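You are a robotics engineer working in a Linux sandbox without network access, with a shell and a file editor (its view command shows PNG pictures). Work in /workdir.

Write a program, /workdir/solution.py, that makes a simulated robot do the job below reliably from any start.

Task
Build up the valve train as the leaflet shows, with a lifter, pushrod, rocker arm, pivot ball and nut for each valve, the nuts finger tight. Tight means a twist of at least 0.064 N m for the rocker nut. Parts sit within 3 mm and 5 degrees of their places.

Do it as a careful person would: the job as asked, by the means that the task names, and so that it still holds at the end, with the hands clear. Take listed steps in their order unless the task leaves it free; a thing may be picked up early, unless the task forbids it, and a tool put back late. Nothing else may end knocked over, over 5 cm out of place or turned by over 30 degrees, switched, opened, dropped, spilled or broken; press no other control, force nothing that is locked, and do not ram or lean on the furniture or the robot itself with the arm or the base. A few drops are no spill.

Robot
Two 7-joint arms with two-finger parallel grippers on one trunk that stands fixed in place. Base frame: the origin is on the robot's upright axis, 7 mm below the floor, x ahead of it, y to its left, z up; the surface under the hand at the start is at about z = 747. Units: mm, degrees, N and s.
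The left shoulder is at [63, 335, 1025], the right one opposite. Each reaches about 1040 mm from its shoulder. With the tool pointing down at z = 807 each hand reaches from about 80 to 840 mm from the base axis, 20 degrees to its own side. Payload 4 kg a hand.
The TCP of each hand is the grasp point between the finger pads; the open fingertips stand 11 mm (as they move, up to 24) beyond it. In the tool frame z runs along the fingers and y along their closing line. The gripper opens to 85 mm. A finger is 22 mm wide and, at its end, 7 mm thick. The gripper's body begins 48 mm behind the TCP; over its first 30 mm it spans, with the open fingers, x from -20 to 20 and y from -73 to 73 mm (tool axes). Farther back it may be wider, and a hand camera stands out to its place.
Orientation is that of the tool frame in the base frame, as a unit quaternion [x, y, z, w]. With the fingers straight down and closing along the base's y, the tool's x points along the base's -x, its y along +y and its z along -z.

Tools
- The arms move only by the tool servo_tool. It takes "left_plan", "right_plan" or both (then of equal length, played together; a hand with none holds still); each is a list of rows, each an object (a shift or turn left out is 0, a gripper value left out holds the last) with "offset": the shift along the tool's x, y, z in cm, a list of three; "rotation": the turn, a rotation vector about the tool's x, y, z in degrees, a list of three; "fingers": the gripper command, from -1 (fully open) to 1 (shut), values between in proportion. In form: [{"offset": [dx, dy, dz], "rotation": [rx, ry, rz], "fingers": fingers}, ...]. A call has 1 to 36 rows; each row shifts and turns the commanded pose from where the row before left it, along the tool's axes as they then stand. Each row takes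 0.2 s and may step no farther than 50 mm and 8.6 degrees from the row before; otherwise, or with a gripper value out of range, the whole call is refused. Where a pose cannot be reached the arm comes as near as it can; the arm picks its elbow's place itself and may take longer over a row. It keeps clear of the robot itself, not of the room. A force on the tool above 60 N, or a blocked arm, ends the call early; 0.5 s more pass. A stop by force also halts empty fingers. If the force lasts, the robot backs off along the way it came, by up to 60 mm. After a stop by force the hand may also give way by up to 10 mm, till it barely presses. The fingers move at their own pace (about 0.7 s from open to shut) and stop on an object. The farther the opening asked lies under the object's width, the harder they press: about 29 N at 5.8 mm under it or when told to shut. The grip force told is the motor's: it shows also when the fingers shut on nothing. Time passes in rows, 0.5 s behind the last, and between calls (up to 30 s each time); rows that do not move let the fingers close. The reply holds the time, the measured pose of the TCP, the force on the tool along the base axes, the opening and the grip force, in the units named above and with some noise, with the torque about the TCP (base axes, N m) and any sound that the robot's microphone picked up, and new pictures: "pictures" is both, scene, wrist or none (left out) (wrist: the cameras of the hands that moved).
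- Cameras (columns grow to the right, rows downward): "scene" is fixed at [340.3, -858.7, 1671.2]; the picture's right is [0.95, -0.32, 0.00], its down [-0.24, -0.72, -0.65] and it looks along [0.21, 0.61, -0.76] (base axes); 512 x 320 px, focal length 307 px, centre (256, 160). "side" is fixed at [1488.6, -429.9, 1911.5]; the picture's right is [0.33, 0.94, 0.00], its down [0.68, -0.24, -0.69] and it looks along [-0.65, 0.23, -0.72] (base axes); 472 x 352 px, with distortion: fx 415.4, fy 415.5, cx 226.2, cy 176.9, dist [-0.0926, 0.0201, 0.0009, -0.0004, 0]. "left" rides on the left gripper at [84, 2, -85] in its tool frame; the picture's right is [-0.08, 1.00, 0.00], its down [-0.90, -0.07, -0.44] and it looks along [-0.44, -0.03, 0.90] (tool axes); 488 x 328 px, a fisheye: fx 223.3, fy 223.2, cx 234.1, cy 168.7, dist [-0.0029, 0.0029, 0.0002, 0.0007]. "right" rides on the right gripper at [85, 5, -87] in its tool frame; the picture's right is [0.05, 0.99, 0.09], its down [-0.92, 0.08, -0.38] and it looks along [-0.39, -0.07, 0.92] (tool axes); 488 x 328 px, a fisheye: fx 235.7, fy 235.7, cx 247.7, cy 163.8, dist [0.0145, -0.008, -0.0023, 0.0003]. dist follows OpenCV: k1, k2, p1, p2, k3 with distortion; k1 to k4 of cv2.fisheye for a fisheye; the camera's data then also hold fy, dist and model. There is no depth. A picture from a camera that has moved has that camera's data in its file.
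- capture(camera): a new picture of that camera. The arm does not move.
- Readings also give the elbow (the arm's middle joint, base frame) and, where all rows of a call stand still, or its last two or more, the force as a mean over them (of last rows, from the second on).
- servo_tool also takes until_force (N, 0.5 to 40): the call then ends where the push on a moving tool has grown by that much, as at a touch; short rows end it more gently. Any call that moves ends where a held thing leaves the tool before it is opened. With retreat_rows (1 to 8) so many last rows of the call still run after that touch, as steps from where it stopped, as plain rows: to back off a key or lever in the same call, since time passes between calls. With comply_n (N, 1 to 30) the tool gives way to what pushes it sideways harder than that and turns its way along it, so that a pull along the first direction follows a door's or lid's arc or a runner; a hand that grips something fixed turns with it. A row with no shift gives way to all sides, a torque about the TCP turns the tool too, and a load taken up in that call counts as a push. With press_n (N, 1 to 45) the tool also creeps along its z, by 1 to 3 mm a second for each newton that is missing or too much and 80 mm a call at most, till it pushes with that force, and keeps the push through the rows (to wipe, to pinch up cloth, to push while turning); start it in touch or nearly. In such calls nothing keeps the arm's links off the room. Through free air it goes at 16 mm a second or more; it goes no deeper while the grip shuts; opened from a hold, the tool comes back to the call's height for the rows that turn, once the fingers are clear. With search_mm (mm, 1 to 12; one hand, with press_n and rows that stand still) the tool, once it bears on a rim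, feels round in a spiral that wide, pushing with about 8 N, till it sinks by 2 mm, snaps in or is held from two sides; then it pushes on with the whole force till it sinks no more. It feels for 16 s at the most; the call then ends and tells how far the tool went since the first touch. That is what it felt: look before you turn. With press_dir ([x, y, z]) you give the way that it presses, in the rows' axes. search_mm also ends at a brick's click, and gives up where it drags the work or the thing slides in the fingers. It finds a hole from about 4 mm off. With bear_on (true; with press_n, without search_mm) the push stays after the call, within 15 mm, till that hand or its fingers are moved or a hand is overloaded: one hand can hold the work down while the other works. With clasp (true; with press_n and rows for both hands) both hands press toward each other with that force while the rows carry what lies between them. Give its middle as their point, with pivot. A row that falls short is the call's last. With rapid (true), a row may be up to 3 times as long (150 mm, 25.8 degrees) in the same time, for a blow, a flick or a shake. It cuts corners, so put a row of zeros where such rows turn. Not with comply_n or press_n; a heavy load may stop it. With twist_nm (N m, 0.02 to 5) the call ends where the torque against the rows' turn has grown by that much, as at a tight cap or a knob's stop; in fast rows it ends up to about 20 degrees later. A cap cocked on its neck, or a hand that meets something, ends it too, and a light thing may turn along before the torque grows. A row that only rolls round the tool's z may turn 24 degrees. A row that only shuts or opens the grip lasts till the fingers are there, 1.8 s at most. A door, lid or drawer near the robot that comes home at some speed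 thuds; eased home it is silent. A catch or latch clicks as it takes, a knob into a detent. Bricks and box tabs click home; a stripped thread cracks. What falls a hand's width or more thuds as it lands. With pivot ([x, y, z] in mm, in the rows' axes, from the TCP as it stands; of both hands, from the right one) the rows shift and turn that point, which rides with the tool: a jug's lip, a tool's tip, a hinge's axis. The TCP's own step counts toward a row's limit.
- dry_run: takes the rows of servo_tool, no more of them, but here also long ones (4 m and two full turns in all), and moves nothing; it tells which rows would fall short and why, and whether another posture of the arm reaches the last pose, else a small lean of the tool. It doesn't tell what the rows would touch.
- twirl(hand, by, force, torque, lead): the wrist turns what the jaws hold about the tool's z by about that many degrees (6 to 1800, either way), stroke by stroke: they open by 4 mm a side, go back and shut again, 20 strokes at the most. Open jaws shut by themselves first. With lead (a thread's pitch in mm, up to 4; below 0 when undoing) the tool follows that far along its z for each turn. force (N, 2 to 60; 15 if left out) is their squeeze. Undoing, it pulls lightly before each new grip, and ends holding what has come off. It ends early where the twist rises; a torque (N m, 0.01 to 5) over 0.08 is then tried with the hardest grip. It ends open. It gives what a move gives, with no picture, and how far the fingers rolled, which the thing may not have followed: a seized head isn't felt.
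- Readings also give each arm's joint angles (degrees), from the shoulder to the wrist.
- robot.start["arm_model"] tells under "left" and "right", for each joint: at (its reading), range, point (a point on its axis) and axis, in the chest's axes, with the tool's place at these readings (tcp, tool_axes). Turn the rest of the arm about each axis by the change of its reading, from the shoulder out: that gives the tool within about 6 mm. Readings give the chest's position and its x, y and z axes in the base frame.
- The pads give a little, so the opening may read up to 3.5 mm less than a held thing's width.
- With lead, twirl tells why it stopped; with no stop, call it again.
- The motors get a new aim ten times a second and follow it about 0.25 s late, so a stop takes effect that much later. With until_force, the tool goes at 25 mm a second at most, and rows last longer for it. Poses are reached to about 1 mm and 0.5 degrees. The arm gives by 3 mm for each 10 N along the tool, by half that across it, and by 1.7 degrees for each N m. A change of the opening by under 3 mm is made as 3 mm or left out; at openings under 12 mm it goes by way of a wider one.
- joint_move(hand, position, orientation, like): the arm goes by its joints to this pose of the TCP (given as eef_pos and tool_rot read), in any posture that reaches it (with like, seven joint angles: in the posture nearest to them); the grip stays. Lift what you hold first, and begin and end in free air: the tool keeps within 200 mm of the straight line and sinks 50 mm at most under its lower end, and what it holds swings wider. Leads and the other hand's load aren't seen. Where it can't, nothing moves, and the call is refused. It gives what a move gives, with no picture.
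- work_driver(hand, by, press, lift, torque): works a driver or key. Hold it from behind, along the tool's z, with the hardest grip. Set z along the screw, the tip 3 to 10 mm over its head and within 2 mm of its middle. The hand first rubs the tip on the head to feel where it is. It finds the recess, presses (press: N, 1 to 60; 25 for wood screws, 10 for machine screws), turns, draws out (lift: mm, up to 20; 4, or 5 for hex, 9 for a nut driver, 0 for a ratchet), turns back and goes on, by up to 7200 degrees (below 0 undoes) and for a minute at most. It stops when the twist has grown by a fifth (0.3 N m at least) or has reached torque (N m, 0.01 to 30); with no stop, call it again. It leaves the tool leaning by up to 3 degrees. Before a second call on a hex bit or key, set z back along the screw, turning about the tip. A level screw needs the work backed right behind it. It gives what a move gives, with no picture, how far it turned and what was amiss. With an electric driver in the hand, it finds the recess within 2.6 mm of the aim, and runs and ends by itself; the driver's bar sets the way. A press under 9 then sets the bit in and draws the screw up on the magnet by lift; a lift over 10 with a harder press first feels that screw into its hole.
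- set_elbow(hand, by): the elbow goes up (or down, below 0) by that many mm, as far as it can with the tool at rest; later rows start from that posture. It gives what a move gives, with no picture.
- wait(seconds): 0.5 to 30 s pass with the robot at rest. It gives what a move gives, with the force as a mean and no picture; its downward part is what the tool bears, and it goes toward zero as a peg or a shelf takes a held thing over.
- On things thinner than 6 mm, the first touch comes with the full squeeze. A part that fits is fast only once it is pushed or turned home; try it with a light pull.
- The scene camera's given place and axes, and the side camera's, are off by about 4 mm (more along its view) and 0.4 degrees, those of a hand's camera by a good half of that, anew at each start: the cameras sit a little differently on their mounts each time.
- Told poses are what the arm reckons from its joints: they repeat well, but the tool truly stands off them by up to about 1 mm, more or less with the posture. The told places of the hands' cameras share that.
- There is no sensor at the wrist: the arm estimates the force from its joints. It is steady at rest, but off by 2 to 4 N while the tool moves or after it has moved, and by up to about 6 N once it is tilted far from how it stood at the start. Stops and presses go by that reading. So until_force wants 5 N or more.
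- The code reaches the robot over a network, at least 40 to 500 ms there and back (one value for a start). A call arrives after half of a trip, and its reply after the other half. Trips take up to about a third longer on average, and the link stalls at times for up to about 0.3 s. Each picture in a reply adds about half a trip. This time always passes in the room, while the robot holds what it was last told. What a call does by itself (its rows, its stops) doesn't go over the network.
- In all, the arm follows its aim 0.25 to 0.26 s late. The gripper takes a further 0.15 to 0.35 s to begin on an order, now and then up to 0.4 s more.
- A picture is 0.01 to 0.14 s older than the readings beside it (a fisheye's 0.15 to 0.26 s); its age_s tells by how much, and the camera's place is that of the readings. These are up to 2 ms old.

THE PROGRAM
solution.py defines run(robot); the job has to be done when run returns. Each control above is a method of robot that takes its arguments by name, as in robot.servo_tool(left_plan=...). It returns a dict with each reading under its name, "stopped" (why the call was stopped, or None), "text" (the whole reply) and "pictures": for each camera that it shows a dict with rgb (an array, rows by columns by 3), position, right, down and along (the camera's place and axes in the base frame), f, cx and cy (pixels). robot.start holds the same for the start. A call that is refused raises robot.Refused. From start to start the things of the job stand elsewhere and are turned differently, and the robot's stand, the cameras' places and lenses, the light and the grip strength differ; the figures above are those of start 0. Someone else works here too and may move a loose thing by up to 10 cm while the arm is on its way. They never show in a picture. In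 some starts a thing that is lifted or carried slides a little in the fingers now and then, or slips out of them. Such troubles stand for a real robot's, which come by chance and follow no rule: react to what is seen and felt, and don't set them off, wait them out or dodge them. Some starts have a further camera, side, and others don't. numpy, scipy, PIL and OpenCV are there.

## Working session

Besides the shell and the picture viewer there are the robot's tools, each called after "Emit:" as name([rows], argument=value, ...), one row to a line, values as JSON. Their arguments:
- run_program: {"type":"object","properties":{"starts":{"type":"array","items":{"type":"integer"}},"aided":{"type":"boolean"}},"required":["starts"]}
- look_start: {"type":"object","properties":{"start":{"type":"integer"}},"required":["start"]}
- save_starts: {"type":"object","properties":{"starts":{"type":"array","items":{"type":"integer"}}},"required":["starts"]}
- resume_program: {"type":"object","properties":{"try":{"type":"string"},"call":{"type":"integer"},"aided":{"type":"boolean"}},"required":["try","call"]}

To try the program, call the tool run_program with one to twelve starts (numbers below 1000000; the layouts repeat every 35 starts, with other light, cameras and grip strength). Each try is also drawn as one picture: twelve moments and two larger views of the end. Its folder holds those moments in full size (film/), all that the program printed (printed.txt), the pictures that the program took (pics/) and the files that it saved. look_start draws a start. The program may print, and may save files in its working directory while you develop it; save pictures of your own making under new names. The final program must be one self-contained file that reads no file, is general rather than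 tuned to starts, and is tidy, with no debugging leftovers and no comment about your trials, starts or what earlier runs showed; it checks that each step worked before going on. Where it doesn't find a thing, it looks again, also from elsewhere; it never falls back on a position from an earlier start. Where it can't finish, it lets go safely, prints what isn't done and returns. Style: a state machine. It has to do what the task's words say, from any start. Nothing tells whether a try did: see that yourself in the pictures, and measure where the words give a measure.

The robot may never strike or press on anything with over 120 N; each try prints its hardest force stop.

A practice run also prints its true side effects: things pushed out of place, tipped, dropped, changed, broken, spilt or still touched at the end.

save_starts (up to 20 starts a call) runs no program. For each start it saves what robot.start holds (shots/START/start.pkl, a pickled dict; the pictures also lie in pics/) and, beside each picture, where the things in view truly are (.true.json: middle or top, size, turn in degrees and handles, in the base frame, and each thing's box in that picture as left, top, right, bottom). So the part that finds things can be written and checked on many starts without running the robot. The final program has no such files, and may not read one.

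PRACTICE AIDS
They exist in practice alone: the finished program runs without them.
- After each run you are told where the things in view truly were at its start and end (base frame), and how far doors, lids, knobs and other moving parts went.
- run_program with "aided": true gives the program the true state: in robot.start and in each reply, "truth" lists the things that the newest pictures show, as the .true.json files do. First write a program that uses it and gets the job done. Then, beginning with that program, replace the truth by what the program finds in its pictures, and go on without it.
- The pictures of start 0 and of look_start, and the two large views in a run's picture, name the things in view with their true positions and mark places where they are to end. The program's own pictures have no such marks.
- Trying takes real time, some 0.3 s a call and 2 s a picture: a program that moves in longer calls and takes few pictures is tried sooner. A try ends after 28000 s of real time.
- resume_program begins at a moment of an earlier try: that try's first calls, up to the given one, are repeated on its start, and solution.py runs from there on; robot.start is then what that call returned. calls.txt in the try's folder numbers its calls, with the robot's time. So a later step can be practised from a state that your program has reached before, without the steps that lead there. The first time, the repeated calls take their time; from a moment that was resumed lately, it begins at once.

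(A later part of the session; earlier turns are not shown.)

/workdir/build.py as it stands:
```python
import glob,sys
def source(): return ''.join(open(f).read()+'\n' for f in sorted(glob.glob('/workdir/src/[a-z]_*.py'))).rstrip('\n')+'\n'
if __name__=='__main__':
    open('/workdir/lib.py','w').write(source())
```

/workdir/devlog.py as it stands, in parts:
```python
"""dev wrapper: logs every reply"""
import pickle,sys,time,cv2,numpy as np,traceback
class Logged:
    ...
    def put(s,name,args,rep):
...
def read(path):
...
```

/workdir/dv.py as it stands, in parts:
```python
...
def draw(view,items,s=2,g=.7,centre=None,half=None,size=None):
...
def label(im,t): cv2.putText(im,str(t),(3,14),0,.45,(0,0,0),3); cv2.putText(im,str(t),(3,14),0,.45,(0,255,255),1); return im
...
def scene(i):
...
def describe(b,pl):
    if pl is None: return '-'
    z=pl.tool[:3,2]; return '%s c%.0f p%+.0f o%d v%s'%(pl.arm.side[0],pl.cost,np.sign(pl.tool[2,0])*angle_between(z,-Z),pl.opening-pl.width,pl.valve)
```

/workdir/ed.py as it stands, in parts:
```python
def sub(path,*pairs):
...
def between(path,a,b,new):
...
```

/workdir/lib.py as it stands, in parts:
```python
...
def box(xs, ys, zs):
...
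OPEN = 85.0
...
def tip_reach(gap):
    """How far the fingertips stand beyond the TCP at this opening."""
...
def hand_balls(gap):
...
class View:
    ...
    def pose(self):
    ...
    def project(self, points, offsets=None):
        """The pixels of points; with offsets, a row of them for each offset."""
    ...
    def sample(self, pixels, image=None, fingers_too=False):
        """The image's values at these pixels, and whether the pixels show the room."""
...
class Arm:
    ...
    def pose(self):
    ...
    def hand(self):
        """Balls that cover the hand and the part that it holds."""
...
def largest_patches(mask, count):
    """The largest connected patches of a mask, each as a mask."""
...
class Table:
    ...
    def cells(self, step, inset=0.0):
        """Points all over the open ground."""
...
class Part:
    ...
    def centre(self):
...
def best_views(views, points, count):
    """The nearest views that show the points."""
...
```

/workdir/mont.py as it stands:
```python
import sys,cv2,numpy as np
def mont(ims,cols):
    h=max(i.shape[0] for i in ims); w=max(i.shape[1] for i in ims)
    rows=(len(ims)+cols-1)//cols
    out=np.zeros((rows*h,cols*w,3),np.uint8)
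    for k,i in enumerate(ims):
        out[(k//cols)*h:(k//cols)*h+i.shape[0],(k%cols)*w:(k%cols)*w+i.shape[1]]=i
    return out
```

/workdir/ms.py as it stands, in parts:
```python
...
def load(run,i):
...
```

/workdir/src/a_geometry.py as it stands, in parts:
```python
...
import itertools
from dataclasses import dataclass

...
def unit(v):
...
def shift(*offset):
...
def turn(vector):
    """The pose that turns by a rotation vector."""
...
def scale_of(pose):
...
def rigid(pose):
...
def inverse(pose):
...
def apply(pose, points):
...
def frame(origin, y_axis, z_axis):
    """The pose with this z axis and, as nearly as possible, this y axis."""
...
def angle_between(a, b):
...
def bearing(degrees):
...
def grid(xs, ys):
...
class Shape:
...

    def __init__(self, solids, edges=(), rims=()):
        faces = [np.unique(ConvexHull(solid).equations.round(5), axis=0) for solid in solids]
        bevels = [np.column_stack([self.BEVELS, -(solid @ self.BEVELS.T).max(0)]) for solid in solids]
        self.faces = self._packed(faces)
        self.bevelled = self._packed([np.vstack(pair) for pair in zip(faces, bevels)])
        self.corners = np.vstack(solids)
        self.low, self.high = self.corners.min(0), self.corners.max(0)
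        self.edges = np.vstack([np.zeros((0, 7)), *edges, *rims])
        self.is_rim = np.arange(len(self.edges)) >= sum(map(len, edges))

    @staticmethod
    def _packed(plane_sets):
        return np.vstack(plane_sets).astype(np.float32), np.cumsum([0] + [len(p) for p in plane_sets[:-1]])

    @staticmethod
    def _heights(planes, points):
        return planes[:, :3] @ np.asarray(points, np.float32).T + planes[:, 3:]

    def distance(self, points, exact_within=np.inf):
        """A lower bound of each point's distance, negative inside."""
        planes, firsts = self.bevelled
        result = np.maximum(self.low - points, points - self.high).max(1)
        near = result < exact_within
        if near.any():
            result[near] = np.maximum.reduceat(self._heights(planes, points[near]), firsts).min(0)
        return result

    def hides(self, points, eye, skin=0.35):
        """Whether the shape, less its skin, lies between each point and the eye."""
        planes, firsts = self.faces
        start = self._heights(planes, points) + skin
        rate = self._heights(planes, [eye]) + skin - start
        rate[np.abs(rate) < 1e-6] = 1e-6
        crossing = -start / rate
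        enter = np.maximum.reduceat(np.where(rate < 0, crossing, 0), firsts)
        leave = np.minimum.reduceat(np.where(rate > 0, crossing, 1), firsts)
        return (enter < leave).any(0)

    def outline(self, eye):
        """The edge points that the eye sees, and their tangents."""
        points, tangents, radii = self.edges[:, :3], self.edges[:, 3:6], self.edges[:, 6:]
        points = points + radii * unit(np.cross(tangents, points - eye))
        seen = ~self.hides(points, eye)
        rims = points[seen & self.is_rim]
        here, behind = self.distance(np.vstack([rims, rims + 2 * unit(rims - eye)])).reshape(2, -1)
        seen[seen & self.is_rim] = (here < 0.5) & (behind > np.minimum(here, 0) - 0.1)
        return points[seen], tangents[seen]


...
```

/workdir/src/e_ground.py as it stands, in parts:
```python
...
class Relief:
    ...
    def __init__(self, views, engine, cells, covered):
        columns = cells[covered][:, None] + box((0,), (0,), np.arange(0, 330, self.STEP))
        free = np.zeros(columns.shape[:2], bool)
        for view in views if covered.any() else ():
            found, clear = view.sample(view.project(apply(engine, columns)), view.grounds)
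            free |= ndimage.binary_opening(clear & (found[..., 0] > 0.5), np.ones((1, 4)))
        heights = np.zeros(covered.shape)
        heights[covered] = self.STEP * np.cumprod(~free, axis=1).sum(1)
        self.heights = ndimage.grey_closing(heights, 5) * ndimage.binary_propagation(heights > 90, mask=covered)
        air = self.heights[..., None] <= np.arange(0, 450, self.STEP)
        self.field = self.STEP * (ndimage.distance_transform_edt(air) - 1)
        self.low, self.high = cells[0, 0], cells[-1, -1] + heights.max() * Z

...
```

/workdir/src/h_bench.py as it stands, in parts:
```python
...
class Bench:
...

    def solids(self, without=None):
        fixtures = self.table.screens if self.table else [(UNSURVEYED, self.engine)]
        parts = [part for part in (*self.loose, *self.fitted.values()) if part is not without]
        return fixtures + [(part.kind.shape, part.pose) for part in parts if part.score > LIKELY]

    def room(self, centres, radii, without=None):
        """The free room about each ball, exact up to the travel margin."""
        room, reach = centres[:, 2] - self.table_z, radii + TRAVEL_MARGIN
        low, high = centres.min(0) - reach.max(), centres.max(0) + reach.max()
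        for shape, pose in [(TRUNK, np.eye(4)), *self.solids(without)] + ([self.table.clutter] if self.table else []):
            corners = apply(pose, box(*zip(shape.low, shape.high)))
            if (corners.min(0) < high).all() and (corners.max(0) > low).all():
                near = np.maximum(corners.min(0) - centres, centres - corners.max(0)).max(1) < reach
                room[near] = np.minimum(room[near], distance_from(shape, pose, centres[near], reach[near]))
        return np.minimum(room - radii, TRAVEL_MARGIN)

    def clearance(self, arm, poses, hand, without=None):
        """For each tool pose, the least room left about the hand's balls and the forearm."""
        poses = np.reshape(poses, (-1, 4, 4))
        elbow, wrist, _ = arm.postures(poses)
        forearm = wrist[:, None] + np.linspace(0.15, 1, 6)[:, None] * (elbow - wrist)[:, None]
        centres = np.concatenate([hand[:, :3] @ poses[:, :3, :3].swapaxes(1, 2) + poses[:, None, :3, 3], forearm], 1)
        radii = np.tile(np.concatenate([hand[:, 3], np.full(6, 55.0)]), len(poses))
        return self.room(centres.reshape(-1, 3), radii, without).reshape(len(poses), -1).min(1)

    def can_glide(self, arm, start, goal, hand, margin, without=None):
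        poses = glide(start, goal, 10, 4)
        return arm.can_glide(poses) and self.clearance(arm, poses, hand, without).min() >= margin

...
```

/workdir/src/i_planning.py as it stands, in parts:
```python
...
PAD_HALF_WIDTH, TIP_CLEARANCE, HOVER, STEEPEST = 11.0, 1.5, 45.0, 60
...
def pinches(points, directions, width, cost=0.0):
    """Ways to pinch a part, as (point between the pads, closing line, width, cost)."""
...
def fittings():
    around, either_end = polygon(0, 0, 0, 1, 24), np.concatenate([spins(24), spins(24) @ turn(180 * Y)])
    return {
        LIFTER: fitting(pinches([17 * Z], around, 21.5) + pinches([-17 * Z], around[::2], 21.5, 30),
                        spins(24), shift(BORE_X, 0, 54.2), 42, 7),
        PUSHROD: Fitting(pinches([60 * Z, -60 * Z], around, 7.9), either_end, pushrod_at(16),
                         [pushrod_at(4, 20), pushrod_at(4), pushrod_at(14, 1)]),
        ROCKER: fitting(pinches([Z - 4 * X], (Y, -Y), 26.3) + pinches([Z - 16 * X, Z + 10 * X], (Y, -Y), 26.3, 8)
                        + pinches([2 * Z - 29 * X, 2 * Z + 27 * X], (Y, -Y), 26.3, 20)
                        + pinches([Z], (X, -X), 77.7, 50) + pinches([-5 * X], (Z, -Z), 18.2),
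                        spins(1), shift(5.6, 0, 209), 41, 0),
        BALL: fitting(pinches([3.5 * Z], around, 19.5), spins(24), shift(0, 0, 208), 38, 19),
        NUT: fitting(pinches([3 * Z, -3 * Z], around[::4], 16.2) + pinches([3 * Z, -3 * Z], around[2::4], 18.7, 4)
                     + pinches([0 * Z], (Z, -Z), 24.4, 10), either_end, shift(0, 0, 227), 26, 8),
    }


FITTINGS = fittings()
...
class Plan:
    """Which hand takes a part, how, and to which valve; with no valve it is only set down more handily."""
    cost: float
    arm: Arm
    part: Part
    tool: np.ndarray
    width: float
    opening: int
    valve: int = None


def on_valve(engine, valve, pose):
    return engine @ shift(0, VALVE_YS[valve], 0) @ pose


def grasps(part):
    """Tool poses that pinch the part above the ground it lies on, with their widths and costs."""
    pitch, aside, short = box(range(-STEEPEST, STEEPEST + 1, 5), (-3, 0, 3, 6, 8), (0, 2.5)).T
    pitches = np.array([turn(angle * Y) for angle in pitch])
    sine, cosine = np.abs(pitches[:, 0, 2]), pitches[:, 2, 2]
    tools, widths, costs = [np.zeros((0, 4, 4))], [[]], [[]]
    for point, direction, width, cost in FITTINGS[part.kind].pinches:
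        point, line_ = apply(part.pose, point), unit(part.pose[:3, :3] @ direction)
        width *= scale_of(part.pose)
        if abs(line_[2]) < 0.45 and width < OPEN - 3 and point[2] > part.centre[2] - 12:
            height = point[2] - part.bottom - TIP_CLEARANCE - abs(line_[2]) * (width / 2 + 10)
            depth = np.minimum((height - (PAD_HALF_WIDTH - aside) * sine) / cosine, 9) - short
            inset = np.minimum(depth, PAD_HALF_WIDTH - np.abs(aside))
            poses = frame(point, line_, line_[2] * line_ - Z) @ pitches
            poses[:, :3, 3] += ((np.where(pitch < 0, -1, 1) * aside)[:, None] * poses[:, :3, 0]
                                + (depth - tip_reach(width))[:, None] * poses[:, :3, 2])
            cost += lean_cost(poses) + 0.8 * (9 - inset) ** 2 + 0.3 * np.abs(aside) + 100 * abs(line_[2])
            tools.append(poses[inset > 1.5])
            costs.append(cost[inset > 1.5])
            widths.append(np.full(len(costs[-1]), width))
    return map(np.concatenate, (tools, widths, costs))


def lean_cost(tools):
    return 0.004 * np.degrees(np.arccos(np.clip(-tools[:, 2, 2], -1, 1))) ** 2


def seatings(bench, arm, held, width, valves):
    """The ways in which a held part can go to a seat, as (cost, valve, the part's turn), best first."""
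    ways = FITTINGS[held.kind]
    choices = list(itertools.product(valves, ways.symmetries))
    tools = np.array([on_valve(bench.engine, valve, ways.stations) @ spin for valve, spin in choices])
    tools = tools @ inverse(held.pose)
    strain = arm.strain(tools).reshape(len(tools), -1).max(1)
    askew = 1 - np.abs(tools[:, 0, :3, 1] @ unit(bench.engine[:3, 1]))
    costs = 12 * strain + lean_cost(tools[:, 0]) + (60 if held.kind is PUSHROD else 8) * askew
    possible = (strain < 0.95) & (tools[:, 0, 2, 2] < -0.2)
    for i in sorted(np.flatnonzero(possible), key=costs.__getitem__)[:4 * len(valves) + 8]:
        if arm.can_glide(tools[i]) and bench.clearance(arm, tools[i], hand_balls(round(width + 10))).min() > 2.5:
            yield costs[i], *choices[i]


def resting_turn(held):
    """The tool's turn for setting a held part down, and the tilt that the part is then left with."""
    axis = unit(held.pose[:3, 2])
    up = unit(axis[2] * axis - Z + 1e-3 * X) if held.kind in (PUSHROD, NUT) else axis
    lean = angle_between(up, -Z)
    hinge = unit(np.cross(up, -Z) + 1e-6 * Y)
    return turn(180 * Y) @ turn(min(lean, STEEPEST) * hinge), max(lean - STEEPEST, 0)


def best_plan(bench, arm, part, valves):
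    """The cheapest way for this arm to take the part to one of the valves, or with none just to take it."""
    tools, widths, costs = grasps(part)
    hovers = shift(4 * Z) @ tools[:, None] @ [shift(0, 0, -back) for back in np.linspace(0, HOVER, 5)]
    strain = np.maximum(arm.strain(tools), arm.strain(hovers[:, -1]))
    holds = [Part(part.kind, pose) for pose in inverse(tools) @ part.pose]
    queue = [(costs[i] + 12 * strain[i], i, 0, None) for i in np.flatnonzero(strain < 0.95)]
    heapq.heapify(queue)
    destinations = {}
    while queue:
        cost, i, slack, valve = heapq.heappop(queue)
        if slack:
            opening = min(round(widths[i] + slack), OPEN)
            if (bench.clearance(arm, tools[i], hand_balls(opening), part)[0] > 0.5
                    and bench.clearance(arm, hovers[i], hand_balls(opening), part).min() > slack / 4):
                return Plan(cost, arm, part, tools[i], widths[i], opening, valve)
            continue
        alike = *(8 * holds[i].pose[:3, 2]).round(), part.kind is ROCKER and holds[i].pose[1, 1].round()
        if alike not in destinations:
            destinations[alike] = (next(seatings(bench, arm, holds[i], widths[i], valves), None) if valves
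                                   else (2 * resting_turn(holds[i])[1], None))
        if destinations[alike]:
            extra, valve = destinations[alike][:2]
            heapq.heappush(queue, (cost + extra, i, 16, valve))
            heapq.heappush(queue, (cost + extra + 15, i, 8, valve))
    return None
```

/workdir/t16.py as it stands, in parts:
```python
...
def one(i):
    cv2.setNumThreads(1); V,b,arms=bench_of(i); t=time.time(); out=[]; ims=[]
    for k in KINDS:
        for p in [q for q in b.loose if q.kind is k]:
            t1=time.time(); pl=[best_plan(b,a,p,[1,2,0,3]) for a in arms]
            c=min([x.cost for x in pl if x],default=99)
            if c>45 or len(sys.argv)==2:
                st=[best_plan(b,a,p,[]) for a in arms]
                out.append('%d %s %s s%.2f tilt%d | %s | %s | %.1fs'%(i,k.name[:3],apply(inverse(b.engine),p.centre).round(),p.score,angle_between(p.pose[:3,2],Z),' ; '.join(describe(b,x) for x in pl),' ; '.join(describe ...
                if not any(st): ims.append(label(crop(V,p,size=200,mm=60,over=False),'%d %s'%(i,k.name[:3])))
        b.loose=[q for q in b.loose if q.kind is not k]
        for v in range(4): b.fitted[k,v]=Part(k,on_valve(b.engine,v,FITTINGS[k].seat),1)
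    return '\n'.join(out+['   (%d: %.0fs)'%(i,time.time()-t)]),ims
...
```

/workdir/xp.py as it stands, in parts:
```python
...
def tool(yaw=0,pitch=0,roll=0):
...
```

View /workdir/v/a.png

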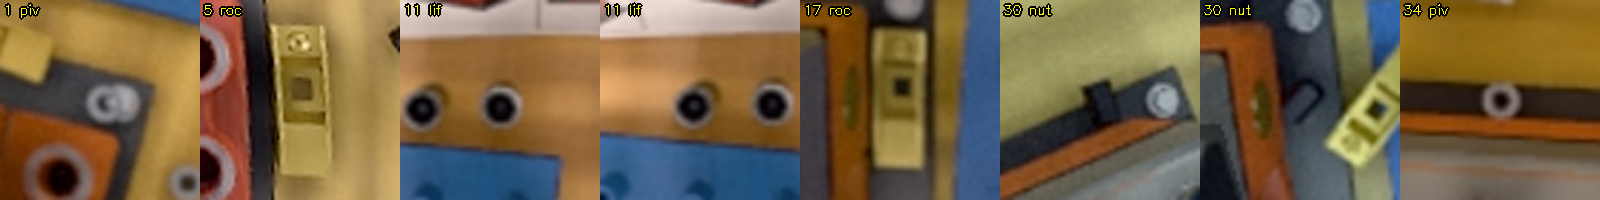

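```bash
cd /workdir && cat > t17.py <<'E'
from dv import *
ims=[]
for i in [0,5,11,13,30,34,21,9]:
    V,tb=scene(i); R=rigid(tb.engine); rel=tb.clutter[0]; s=scale_of(tb.engine)
    H=rel.heights; cells=grid(np.arange(-400,600,10),np.arange(-750,750,10))
    patch,=largest_patches((H>0)&(cells[...,1]>0),1)
    cols=np.flatnonzero(patch.any(0)); cols=cols[len(cols)//4:-len(cols)//4]
    fx=cells[patch.argmax(0)[cols],cols]; a,b=np.polyfit(fx[:,1],fx[:,0],1); mid=fx.mean(0)*s
    best=None
    uv=grid(np.arange(400,-30,-2.),np.arange(300,-300,-2.))
    for lean in range(40,86,3):
      for dx in (-10,-5,0,5,10,15):
        P=R@shift(mid)@turn(-np.degrees(np.arctan(a))*Z)@shift(dx,0,0)@turn(-lean*Y)
        pts=apply(P,uv[80:190:3,70:230:3]); S=[v.sample(v.project(pts),v.tones) for v in V[2:]]
        S=[(x[...,2]-x[...,2][c].mean())*c for x,c in S if c.mean()>.5]
        sc=(np.sum(S,0)**2).sum()/np.sum(np.square(S))
        if best is None or sc>best[0]: best=sc,lean,dx,P
    print(i,tb.engine[:3,3],'s%.3f'%s,'mid',mid,'yaw %.0f'%np.degrees(np.arctan(a)),best[:3])
    pts=apply(best[3],uv); S=[v.sample(v.project(pts)) for v in V]
    im=np.nanmedian([np.where(c[...,None],x,np.nan) for x,c in S],0); ims.append(label(np.nan_to_num(im)[...,::-1].astype(np.uint8).copy(),i))
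    ims.append(cv2.resize(cv2.applyColorMap((H[::-1,::-1]*.75).astype(np.uint8),cv2.COLORMAP_JET),None,fx=2,fy=2,interpolation=0))
cv2.imwrite('v/a.png',mont(ims,4))
E
python t17.py 2>&1 | grep -v -i warn
```

```text
  im=np.nanmedian([np.where(c[...,None],x,np.nan) for x,c in S],0); ims.append(label(np.nan_to_num(im)[...,::-1].astype(np.uint8).copy(),i))
0 [ 618.3  -160.99  746.32] s0.988 mid [203.2  330.83   0.  ] yaw -3 (np.float32(4.1828027), 58, -10)
5 [534.87 -72.19 728.94] s1.062 mid [196.88 334.48   0.  ] yaw -6 (np.float32(4.4622393), 61, -5)
11 [485.9   -7.8  742.63] s1.047 mid [106.47 340.34   0.  ] yaw -2 (np.float32(2.8874683), 61, -5)
13 [686.65 -12.52 736.83] s1.036 mid [158.2  305.64   0.  ] yaw -3 (np.float32(3.902613), 61, -5)
30 [601.76 -85.75 749.35] s0.982 mid [174.65 309.32   0.  ] yaw -10 (np.float32(4.5635405), 61, -5)
34 [ 484.37 -106.34  735.78] s1.074 mid [171.78 295.24   0.  ] yaw 6 (np.float32(3.9229937), 61, -5)
21 [ 469.3  -150.99  745.9 ] s1.001 mid [167.   355.39   0.  ] yaw 3 (np.float32(4.1642914), 61, -5)
9 [461.51  12.99 742.68] s1.032 mid [189.86 278.73   0.  ] yaw -8 (np.float32(4.2101955), 61, -5)
```

View /workdir/v/a.png

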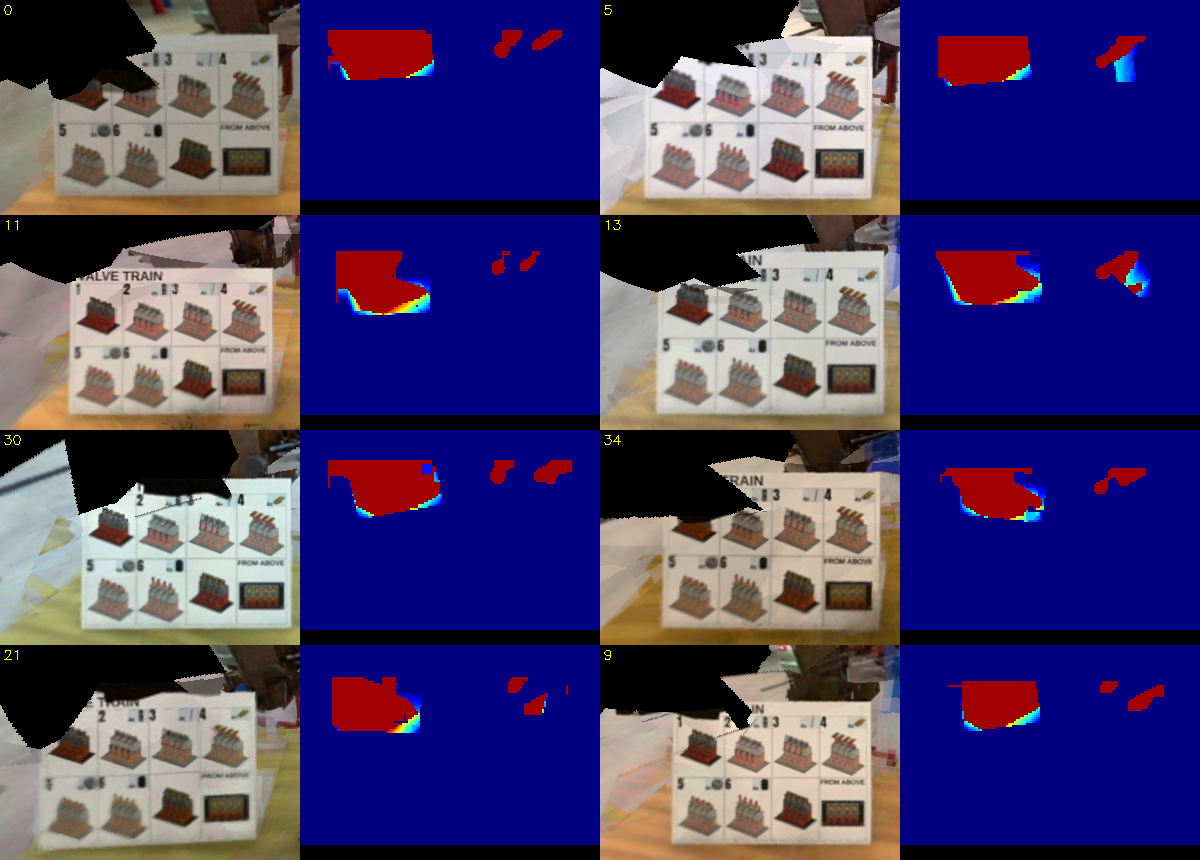

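```bash
cd /workdir && cat > t17.py <<'E'
from dv import *
ims=[]
for i in [0,5,13,21]:
    V,tb=scene(i); rel=tb.clutter[0]; H=rel.heights; cells=grid(np.arange(-400,600,10),np.arange(-750,750,10))
    edge=(H>0)&~ndimage.binary_erosion(H>0); c=apply(tb.engine,(260,-300,0))
    for v in best_views(V,c[None]+box((-50,50),(-50,50),(0,)),2):
        ims.append(label(draw(v,[(cells[edge],tb.engine)],centre=c,half=110,size=330),i))
cv2.imwrite('v/a.png',mont(ims,4))
E
python t17.py
```

```text
(no output)
```

View /workdir/v/a.png

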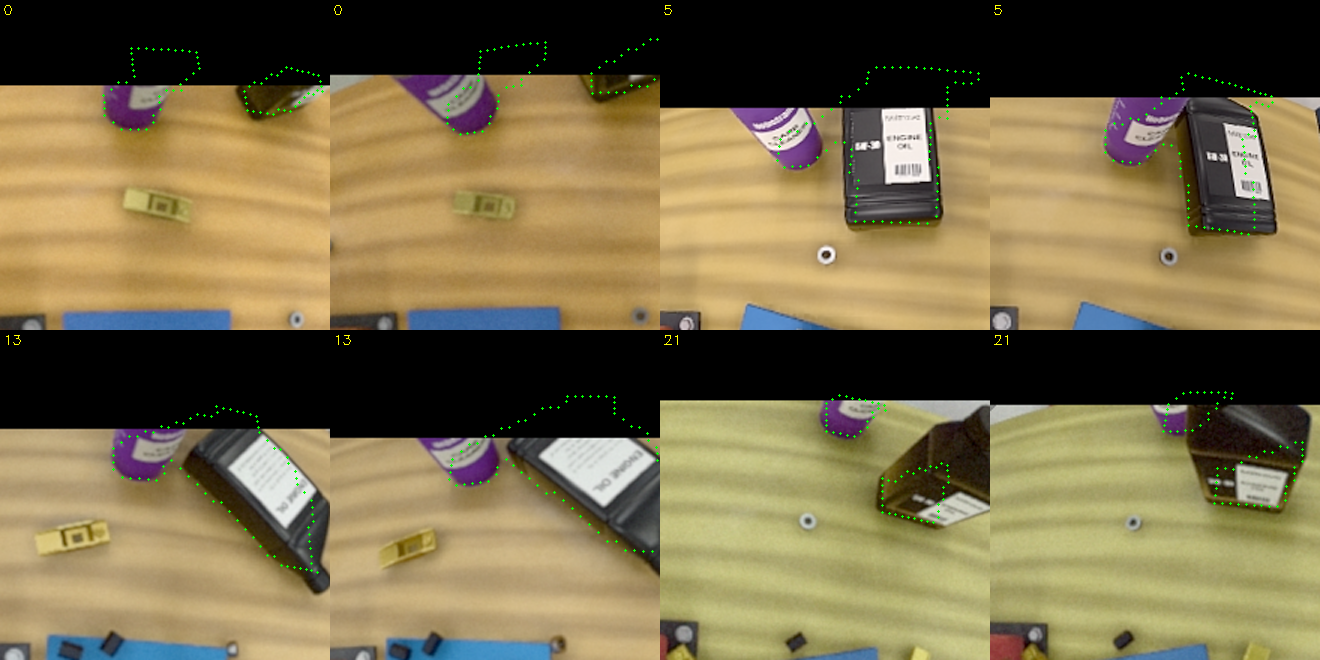

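```bash
cd /workdir && python - <<'E'
from ed import *
import re
s=open('src/h_bench.py').read()
s=s.replace(', without=None)',')').replace(', without)',')').replace('self.solids(without)','self.solids()')
s=s.replace("parts = [part for part in (*self.loose, *self.fitted.values()) if part is not without]","parts = [*self.loose, *self.fitted.values()]")
open('src/h_bench.py','w').write(s)
sub('src/h_bench.py','''    def can_glide(self''','''    def leaves(self, margin, arm, poses, hand):
        """Whether each tool pose leaves this margin; the bulky end of the hand is tried first."""
        free = np.ones(len(poses), bool)
        for piece in np.array_split(hand[::-1], min(1 + len(poses) // 12, 6)):
            if free.any():
                free[free] = self.clearance(arm, poses[free], piece) > margin
        return free

    def can_glide(self''')
between('src/a_geometry.py','    def __init__(self, solids','    def hides(','''    def __init__(self, solids, edges=(), rims=()):
        faces = [np.unique(ConvexHull(solid).equations.round(5), axis=0) for solid in solids]
        bevels = [np.column_stack([self.BEVELS, -(solid @ self.BEVELS.T).max(0)]) for solid in solids]
        self.faces = np.float32(np.vstack(faces)), np.cumsum([0] + [len(planes) for planes in faces[:-1]])
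        self.bevelled = [np.float32(np.vstack(pair)) for pair in zip(faces, bevels)]
        self.boxes = np.float32(bevels)[:, np.abs(self.BEVELS).max(1) > 0.99].swapaxes(0, 1).reshape(-1, 4)
        self.corners = np.vstack(solids)
        self.low, self.high = self.corners.min(0), self.corners.max(0)
        self.edges = np.vstack([np.zeros((0, 7)), *edges, *rims])
        self.is_rim = np.arange(len(self.edges)) >= sum(map(len, edges))

    @staticmethod
    def _heights(planes, points):
        return planes[:, :3] @ np.asarray(points, np.float32).T + planes[:, 3:]

    def distance(self, points, exact_within=np.inf):
        """A lower bound of each point's distance, negative inside."""
        bounds = self._heights(self.boxes, points).reshape(6, len(self.bevelled), len(points)).max(0)
        near = bounds < exact_within
        for i in np.flatnonzero(near.any(1)):
            bounds[i, near[i]] = self._heights(self.bevelled[i], points[near[i]]).max(0)
        return bounds.min(0)

''')
sub('src/a_geometry.py','rims + 2 * unit(rims - eye)])).reshape','rims + 2 * unit(rims - eye)]), 1).reshape')
sub('src/e_ground.py','''        air = self.heights[...''','''        for patch in largest_patches(self.heights > 0, 1):
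            self.heights[patch] = np.minimum(self.heights, self.easel(cells, patch))[patch]
        air = self.heights[...''','''    def distance(self, points, exact_within=np.inf):
        found = ndi''','''    @staticmethod
    def easel(cells, patch):
        """How high the leaflet, which leans back from a long straight edge, can be over this patch."""
        columns = np.flatnonzero(patch.any(0))
        front = cells[patch.argmax(0)[columns], columns]
        depths = [(front @ bearing(yaw), bearing(yaw)) for yaw in range(-30, 31)]
        depth, back = max(depths, key=lambda pair: np.sum(pair[0] < pair[0].min() + 12))
        if np.sum(depth < depth.min() + 15) < 25:
            return np.inf
        return 1.8 * (cells @ back - depth.min() + 15)

    def distance(self, points, exact_within=np.inf):
        found = ndi''')
between('src/i_planning.py','def grasps(part)','def lean_cost(','''def grasps(part, rolls):
    """Tool poses that pinch the part above the ground it lies on, with their widths and costs."""
    pitch, aside, short = box(range(-STEEPEST, STEEPEST + 1, 5), (-6, -3, 0, 3, 6, 8), (-3, 0, 3)).T
    pitches = np.array([turn(angle * Y) for angle in pitch])
    sine, cosine = np.abs(pitches[:, 0, 2]), pitches[:, 2, 2]
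    tools, widths, costs = [np.zeros((0, 4, 4))], [[]], [[]]
    for (point, direction, width, cost), roll in itertools.product(FITTINGS[part.kind].pinches, rolls):
        point, across = apply(part.pose, point), unit(part.pose[:3, :3] @ direction)
        upright = frame(point, across, across[2] * across - Z) @ turn(roll * X)
        width = width * scale_of(part.pose) + 0.15 * abs(roll)
        if abs(across[2]) < 0.55 and width < OPEN - 5 and point[2] > part.centre[2] - 12:
            height = point[2] - part.bottom - TIP_CLEARANCE - abs(upright[2, 1]) * (width / 2 + 10)
            depth = (height - (PAD_HALF_WIDTH - aside) * sine) / cosine
            depth = np.where(short < 0, depth, np.minimum(depth, 9)) - short
            inset = np.minimum(depth, PAD_HALF_WIDTH - np.abs(aside))
            poses = upright @ pitches
            poses[:, :3, 3] += ((np.where(pitch < 0, -1, 1) * aside)[:, None] * poses[:, :3, 0]
                                + (depth - tip_reach(width))[:, None] * poses[:, :3, 2])
            cost += lean_cost(poses) + 0.8 * (9 - inset) ** 2 + 0.3 * np.abs(aside) + 60 * abs(upright[2, 1])
            usable = (inset > 1.5) & (depth <= 9)
            tools.append(poses[usable])
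            costs.append(cost[usable])
            widths.append(np.full(usable.sum(), width))
    return map(np.concatenate, (tools, widths, costs))


''')
between('src/i_planning.py','    for i in sorted(np.flatnonzero(possible)','def resting_turn(','''    order = np.argsort(costs)
    for batch in np.split(order[possible[order]], [2, 40])[:2]:
        for station in range(len(ways.stations)):
            batch = batch[bench.leaves(2.5, arm, tools[batch, station], hand_balls(round(width + 10)))]
        yield from ((costs[i], *choices[i]) for i in batch if arm.can_glide(tools[i]))


''')
between('src/i_planning.py','def best_plan(',None,'''def free_grasps(bench, arm, part, rolls):
    """Plans for the grasps that the arm can reach and has room for, cheapest first."""
    tools, widths, costs = grasps(part, rolls)
    strain = np.maximum(arm.strain(tools), arm.strain(hover_over(tools)))
    costs = costs + 12 * strain
    order = np.argsort(costs)

    def with_slack(slack, margin, extra):
        for batch in np.split(order[strain[order] < 0.95], 8 * 2 ** np.arange(13)):
            openings = np.minimum(np.round(widths[batch] + slack), OPEN)
            free = np.ones(len(batch), bool)
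            for opening, share in itertools.product(set(openings), (0, 1, 0.15, 0.4, 0.7)):
                tried = free & (openings == opening)
                poses = hover_over(tools[batch[tried]], share)
                free[tried] = bench.leaves(margin if share else 0.3, arm, poses, hand_balls(opening))
            for i, opening in zip(batch[free], openings[free]):
                yield Plan(costs[i] + extra, arm, part, tools[i], widths[i], opening)

    return heapq.merge(with_slack(16, 4, 0), with_slack(8, 1, 20), key=lambda plan: plan.cost)


def direct_plan(bench, arm, part, valves):
    """The cheapest way for this arm to take the part straight to one of the valves; None if there is none."""
    best, tried = None, set()
    for plan in free_grasps(bench, arm, part, (0,)):
        if best and plan.cost > best.cost - 3:
            break
        alike = *(8 * plan.held.pose[:3, 2]).round(), part.kind is ROCKER and plan.held.pose[1, 1].round()
        if alike not in tried and plan.width > 5:
            tried.add(alike)
            for extra, valve, _ in itertools.islice(seatings(bench, arm, plan.held, plan.width, valves), 1):
                if best is None or plan.cost + extra < best.cost:
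                    best = replace(plan, cost=plan.cost + extra, valve=valve)
    return best


def shifting_plan(bench, arm, part):
    """The cheapest way for this arm to take the part and set it down the right way up; None if there is none."""
    best = None
    for plan in itertools.islice(free_grasps(bench, arm, part, (0, -12, 12, -24, 24)), 3000):
        if best and plan.cost >= best.cost:
            break
        plan.cost += 2 * resting_turn(plan.held)[1]
        if best is None or plan.cost < best.cost:
            best = plan
    return best
''')
sub('src/i_planning.py','''    valve: int = None
''','''    valve: int = None

    @property
    def held(self):
        return Part(self.part.kind, inverse(self.tool) @ self.part.pose)


def hover_over(tool, share=1.0):
    """The tool's pose so far along the way back from a grasp."""
    return shift(min(30 * share, 4) * Z) @ tool @ shift(0, 0, -HOVER * share)
''','''                        + pinches([Z], (X, -X), 77.7, 50) + pinches([-5 * X], (Z, -Z), 18.2),''',
'''                        + pinches([7 * Z - 4 * X], (Y, -Y), 26.3, 5) + pinches([-5 * X], (Z, -Z), 18.2)
                        + pinches(box((-5.5,), (-12, 12), (6,)), (Y, -Y), 2.3, 25),''')
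sub('src/a_geometry.py','import dataclass','import dataclass, replace')
sub('t16.py','best_plan(b,a,p,[1,2,0,3])','direct_plan(b,a,p,[1,2,0,3])','best_plan(b,a,p,[])','shifting_plan(b,a,p)','c>45','c>55')
sub('dv.py',"'%s c%.0f p%+.0f o%d v%s'%(","'%s c%.0f p%+.0f r%.0f w%.0f o%d v%s'%(","pl.opening-pl.width","90-angle_between(pl.tool[:3,1],Z),pl.width,pl.opening-pl.width")
E
export OMP_NUM_THREADS=1; time timeout 550 python t16.py
```

```text
0 roc [ 208. -287.    9.] s0.81 tilt0 | - ; - | - ; r c25 p+12 r-12 w28 o16 vNone | 0.1s
   (0: 5s)
1 roc [   5. -150.   18.] s1.02 tilt4 | - ; - | l c43 p+46 r-8 w4 o15 vNone ; r c47 p+20 r-20 w6 o16 vNone | 1.3s
1 piv [ -68. -130.   16.] s0.66 tilt36 | - ; r c69 p-20 r-17 w19 o16 v1 | l c57 p-32 r21 w21 o16 vNone ; r c26 p-17 r-7 w23 o16 vNone | 2.4s
   (1: 8s)
2 roc [ 35. 130.  18.] s0.99 tilt3 | - ; - | l c58 p-31 r27 w6 o16 vNone ; r c60 p-33 r-27 w6 o16 vNone | 1.9s
   (2: 6s)
3 nut [-207. -434.    8.] s0.89 tilt89 | - ; r c56 p-50 r0 w17 o15 v2 | l c42 p+60 r0 w23 o16 vNone ; r c11 p-20 r0 w17 o15 vNone | 0.7s
   (3: 5s)
   (4: 4s)
5 roc [-111.  -60.    9.] s1.15 tilt0 | - ; - | l c25 p+5 r-0 w2 o15 vNone ; r c25 p+5 r-0 w2 o15 vNone | 2.1s
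   (5: 8s)
   (6: 6s)
   (7: 5s)
8 nut [-108.   65.    8.] s1.03 tilt90 | - ; - | l c10 p-5 r-0 w25 o16 vNone ; r c15 p-5 r-0 w25 o16 vNone | 1.2s
   (8: 5s)
9 roc [  68. -146.   19.] s0.86 tilt174 | - ; - | l c242 p-17 r7 w29 o16 vNone ; r c193 p-30 r-5 w27 o15 vNone | 2.5s
   (9: 7s)
   (10: 5s)
11 roc [-108.   28.   11.] s1.03 tilt8 | - ; - | l c30 p+0 r-5 w4 o15 vNone ; r c30 p+0 r5 w4 o15 vNone | 1.5s
   (11: 6s)
   (12: 6s)
13 lif [ 87. 326.  25.] s0.99 tilt0 | - ; - | l c4 p+5 r0 w22 o15 vNone ; - | 0.6s
13 roc [ 200. -194.    9.] s0.92 tilt0 | - ; - | - ; r c39 p-24 r24 w31 o16 vNone | 0.1s
   (13: 4s)
   (16: 7s)
17 roc [  14. -133.   18.] s1.13 tilt4 | - ; - | l c65 p+48 r-28 w6 o15 vNone ; r c57 p-28 r-28 w6 o15 vNone | 2.5s
   (17: 6s)
21 nut [-107.   16.    8.] s0.75 tilt90 | l c72 p+40 r-0 w19 o8 v1 ; - | l c37 p-8 r-6 w20 o16 vNone ; r c59 p+0 r-12 w21 o16 vNone | 1.7s
   (21: 5s)
   (25: 5s)
30 nut [ 83. -95.  16.] s0.73 tilt89 | - ; - | - ; - | 0.7s
30 nut [  18. -128.   16.] s0.59 tilt89 | - ; - | - ; - | 0.9s
   (30: 7s)
32 roc [99. 24. 12.] s1.08 tilt13 | - ; - | l c58 p+27 r25 w4 o15 vNone ; r c48 p+46 r-13 w2 o15 vNone | 2.5s
   (32: 9s)
34 piv [77. 39. 14.] s0.95 tilt0 | - ; - | - ; - | 2.8s
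   (34: 8s)
real	1m20.403s
user	2m16.178s
sys	0m0.907s
```

```bash
cd /workdir && grep -h -E "search_mm|twirl" runs/00[4-9]*/calls.txt runs/01[01]*/calls.txt | cut -c1-260 | sort | uniq | head -20; python - <<'E'
import pickle,glob
for f in sorted(glob.glob('/workdir/runs/00[4-9]*/log.pkl')):
    try: L=pickle.load(open(f,'rb'))
    except Exception as e: continue
    if not isinstance(L,list): continue
    for a,r in zip(L,L[1:]):
        if any('first touch' in k for k in r): print(f[14:17],r['time_s']-a.get('time_s',0),{k:v for k,v in r.items() if k not in('pictures','text','truth') and not k.startswith(('left','chest'))})
E
```

```text
103 337.6 s twirl
110 356.9 s twirl
117 384.0 s twirl
144 441.3 s twirl
151 463.8 s twirl
172 514.1 s twirl
83 234.0 s twirl
85 296.0 s twirl
009 119.0 {'stopped': 'stopped in row 4 (right hand): it sank and bears again, or is held from two sides; the commanded pose is now the measured one', 'time_s': 119.0, 'right_eef_pos': [613.5, -80.4, 986.3], 'right_tool_rot': [1.0, 0.018, 0.0, -0.002], 'right_contact_force': [0.7, -1.1, 1.9], 'right_mean force': [-0.25, -1.99, 3.45], 'right_moment': [0.09, 0.13, 0.11], 'right_finger_gap': 18.0, 'right_grip_force': 29.1, 'right_joint angles': [32.0, 44.7, 19.7, 51.8, -13.9, 85.3, -14.5], 'right_elbow': [315.0, -177.2, 1323.1], "right joints allow a turn about the tool's z of": [180.0, -210.0], 'the right tool went since the first touch': [-0.4, -0.8, -16.3], 'stopped in row 4 (right hand)': 'it sank and bears again, or is held from two sides; the commanded pose is now the measured one'}
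009 175.5 {'stopped': 'stopped in row 4 (right hand): it sank and bears again, or is held from two sides; the commanded pose is now the measured one', 'time_s': 175.5, 'right_eef_pos': [614.5, -80.5, 1003.9], 'right_tool_rot': [1.0, 0.021, 0.002, 0.001], 'right_contact_force': [1.3, -0.9, 1.5], 'right_mean force': [0.27, -1.6, 4.73], 'right_moment': [-0.1, 0.29, 0.14], 'right_finger_gap': 16.1, 'right_grip_force': 28.5, 'right_joint angles': [28.9, 44.2, 12.3, 48.5, -8.4, 87.8, -17.3], 'right_elbow': [320.0, -192.9, 1325.9], "right joints allow a turn about the tool's z of": [170.0, -210.0], 'the right tool went since the first touch': [2.0, -2.6, -8.7], 'stopped in row 4 (right hand)': 'it sank and bears again, or is held from two sides; the commanded pose is now the measured one'}
```

```bash
cd /workdir && ls runs/009_start0 runs/011_start0 | head -30; grep -rh "search_mm" --include=*.py . | head -4; python - <<'E'
import pickle,glob
for f in ['/workdir/runs/009_start0/log.pkl']:
    L=pickle.load(open(f,'rb'))
    for a,r in zip(L,L[1:]):
        if any('strokes' in k for k in r): print(a['right_eef_pos'],a['right_joint angles'],{k:v for k,v in r.items() if k not in('pictures','text','truth') and not k.startswith(('left','chest'))})
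E
```

```text
runs/009_start0:
calls.txt
film
film.png
log.pkl
out.txt
pics
printed.txt
solution.py

runs/011_start0:
calls.txt
film
film.png
log.pkl
out.txt
printed.txt
solution.py
            b.go(h,still=3,press_n=6,search_mm=3); print(b.last['text'][-400:]); T('ball',0)
        b.go(h,still=3,press_n=6,search_mm=3); print(b.last['text'][-400:]); b.cap(L)Traceback (most recent call last):
  File "<stdin>", line 5, in <module>
KeyError: 'right_eef_pos'
```

```bash
cd /workdir && python - <<'E'
import pickle,glob
for f in ['/workdir/runs/009_start0/log.pkl','/workdir/runs/010_start0/log.pkl']:
    L=pickle.load(open(f,'rb')); L=[r for r in L if 'right_eef_pos' in r]
    for a,r in zip(L,L[1:]):
        if any('strokes' in k for k in r): print(a['right_eef_pos'],a['right_joint angles'][6],{k.replace('right_',''):v for k,v in r.items() if k not in('pictures','text','truth','right_elbow','right_moment') and not k.startswith(('left','chest','stopped '))})
E
```

```text
[614.5, -80.5, 1003.9] -17.3 {'stopped': None, 'time_s': 234.0, 'eef_pos': [615.4, -80.6, 1001.3], 'tool_rot': [1.0, 0.016, 0.009, 0.002], 'contact_force': [1.7, -1.0, -0.5], 'mean force': [1.76, -1.34, -0.45], 'finger_gap': 25.3, 'grip_force': 0.0, 'joint angles': [25.4, 43.6, 2.7, 49.8, -1.3, 85.8, -21.6], 'fingers rolled': 720.0, 'strokes': 6}
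[615.4, -80.6, 1001.3] -21.6 {'stopped': None, 'time_s': 296.0, 'eef_pos': [615.0, -80.6, 998.4], 'tool_rot': [-0.273, 0.962, -0.007, 0.006], 'contact_force': [1.3, -1.2, 0.1], 'mean force': [1.5, -1.23, -0.05], 'finger_gap': 25.3, 'grip_force': 0.0, 'joint angles': [36.7, 45.4, 31.3, 50.7, -20.9, 87.8, -161.4], 'fingers rolled': 870.0, 'strokes': 6}
[615.6, -81.2, 997.5] 97.8 {'stopped': None, 'time_s': 337.6, 'eef_pos': [614.4, -80.7, 996.9], 'tool_rot': [0.987, 0.161, 0.005, 0.006], 'contact_force': [1.1, -1.7, 0.1], 'mean force': [1.14, -1.72, 0.14], 'finger_gap': 25.3, 'grip_force': 0.0, 'joint angles': [20.4, 44.6, -10.6, 49.6, 8.3, 86.0, -9.9], 'fingers rolled': 120.0, 'strokes': 2}
[614.4, -80.9, 996.1] -9.9 {'stopped': None, 'time_s': 356.9, 'eef_pos': [615.2, -79.6, 996.1], 'tool_rot': [-0.634, 0.773, -0.009, 0.0], 'contact_force': [0.0, -2.2, 0.2], 'mean force': [0.06, -2.16, 0.29], 'finger_gap': 25.3, 'grip_force': 0.0, 'joint angles': [31.6, 44.5, 17.7, 50.0, -11.4, 86.6, -119.5], 'fingers rolled': 120.0, 'strokes': 2}
[615.1, -79.5, 996.1] -119.5 {'stopped': None, 'time_s': 384.0, 'eef_pos': [615.1, -80.4, 995.2], 'tool_rot': [-0.633, 0.774, -0.009, -0.001], 'contact_force': [0.2, -0.6, 0.5], 'mean force': [0.46, -0.83, 0.32], 'finger_gap': 25.3, 'grip_force': 0.1, 'joint angles': [31.7, 44.6, 18.2, 50.0, -11.7, 86.7, -119.3], 'fingers rolled': 120.0, 'strokes': 2}
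```

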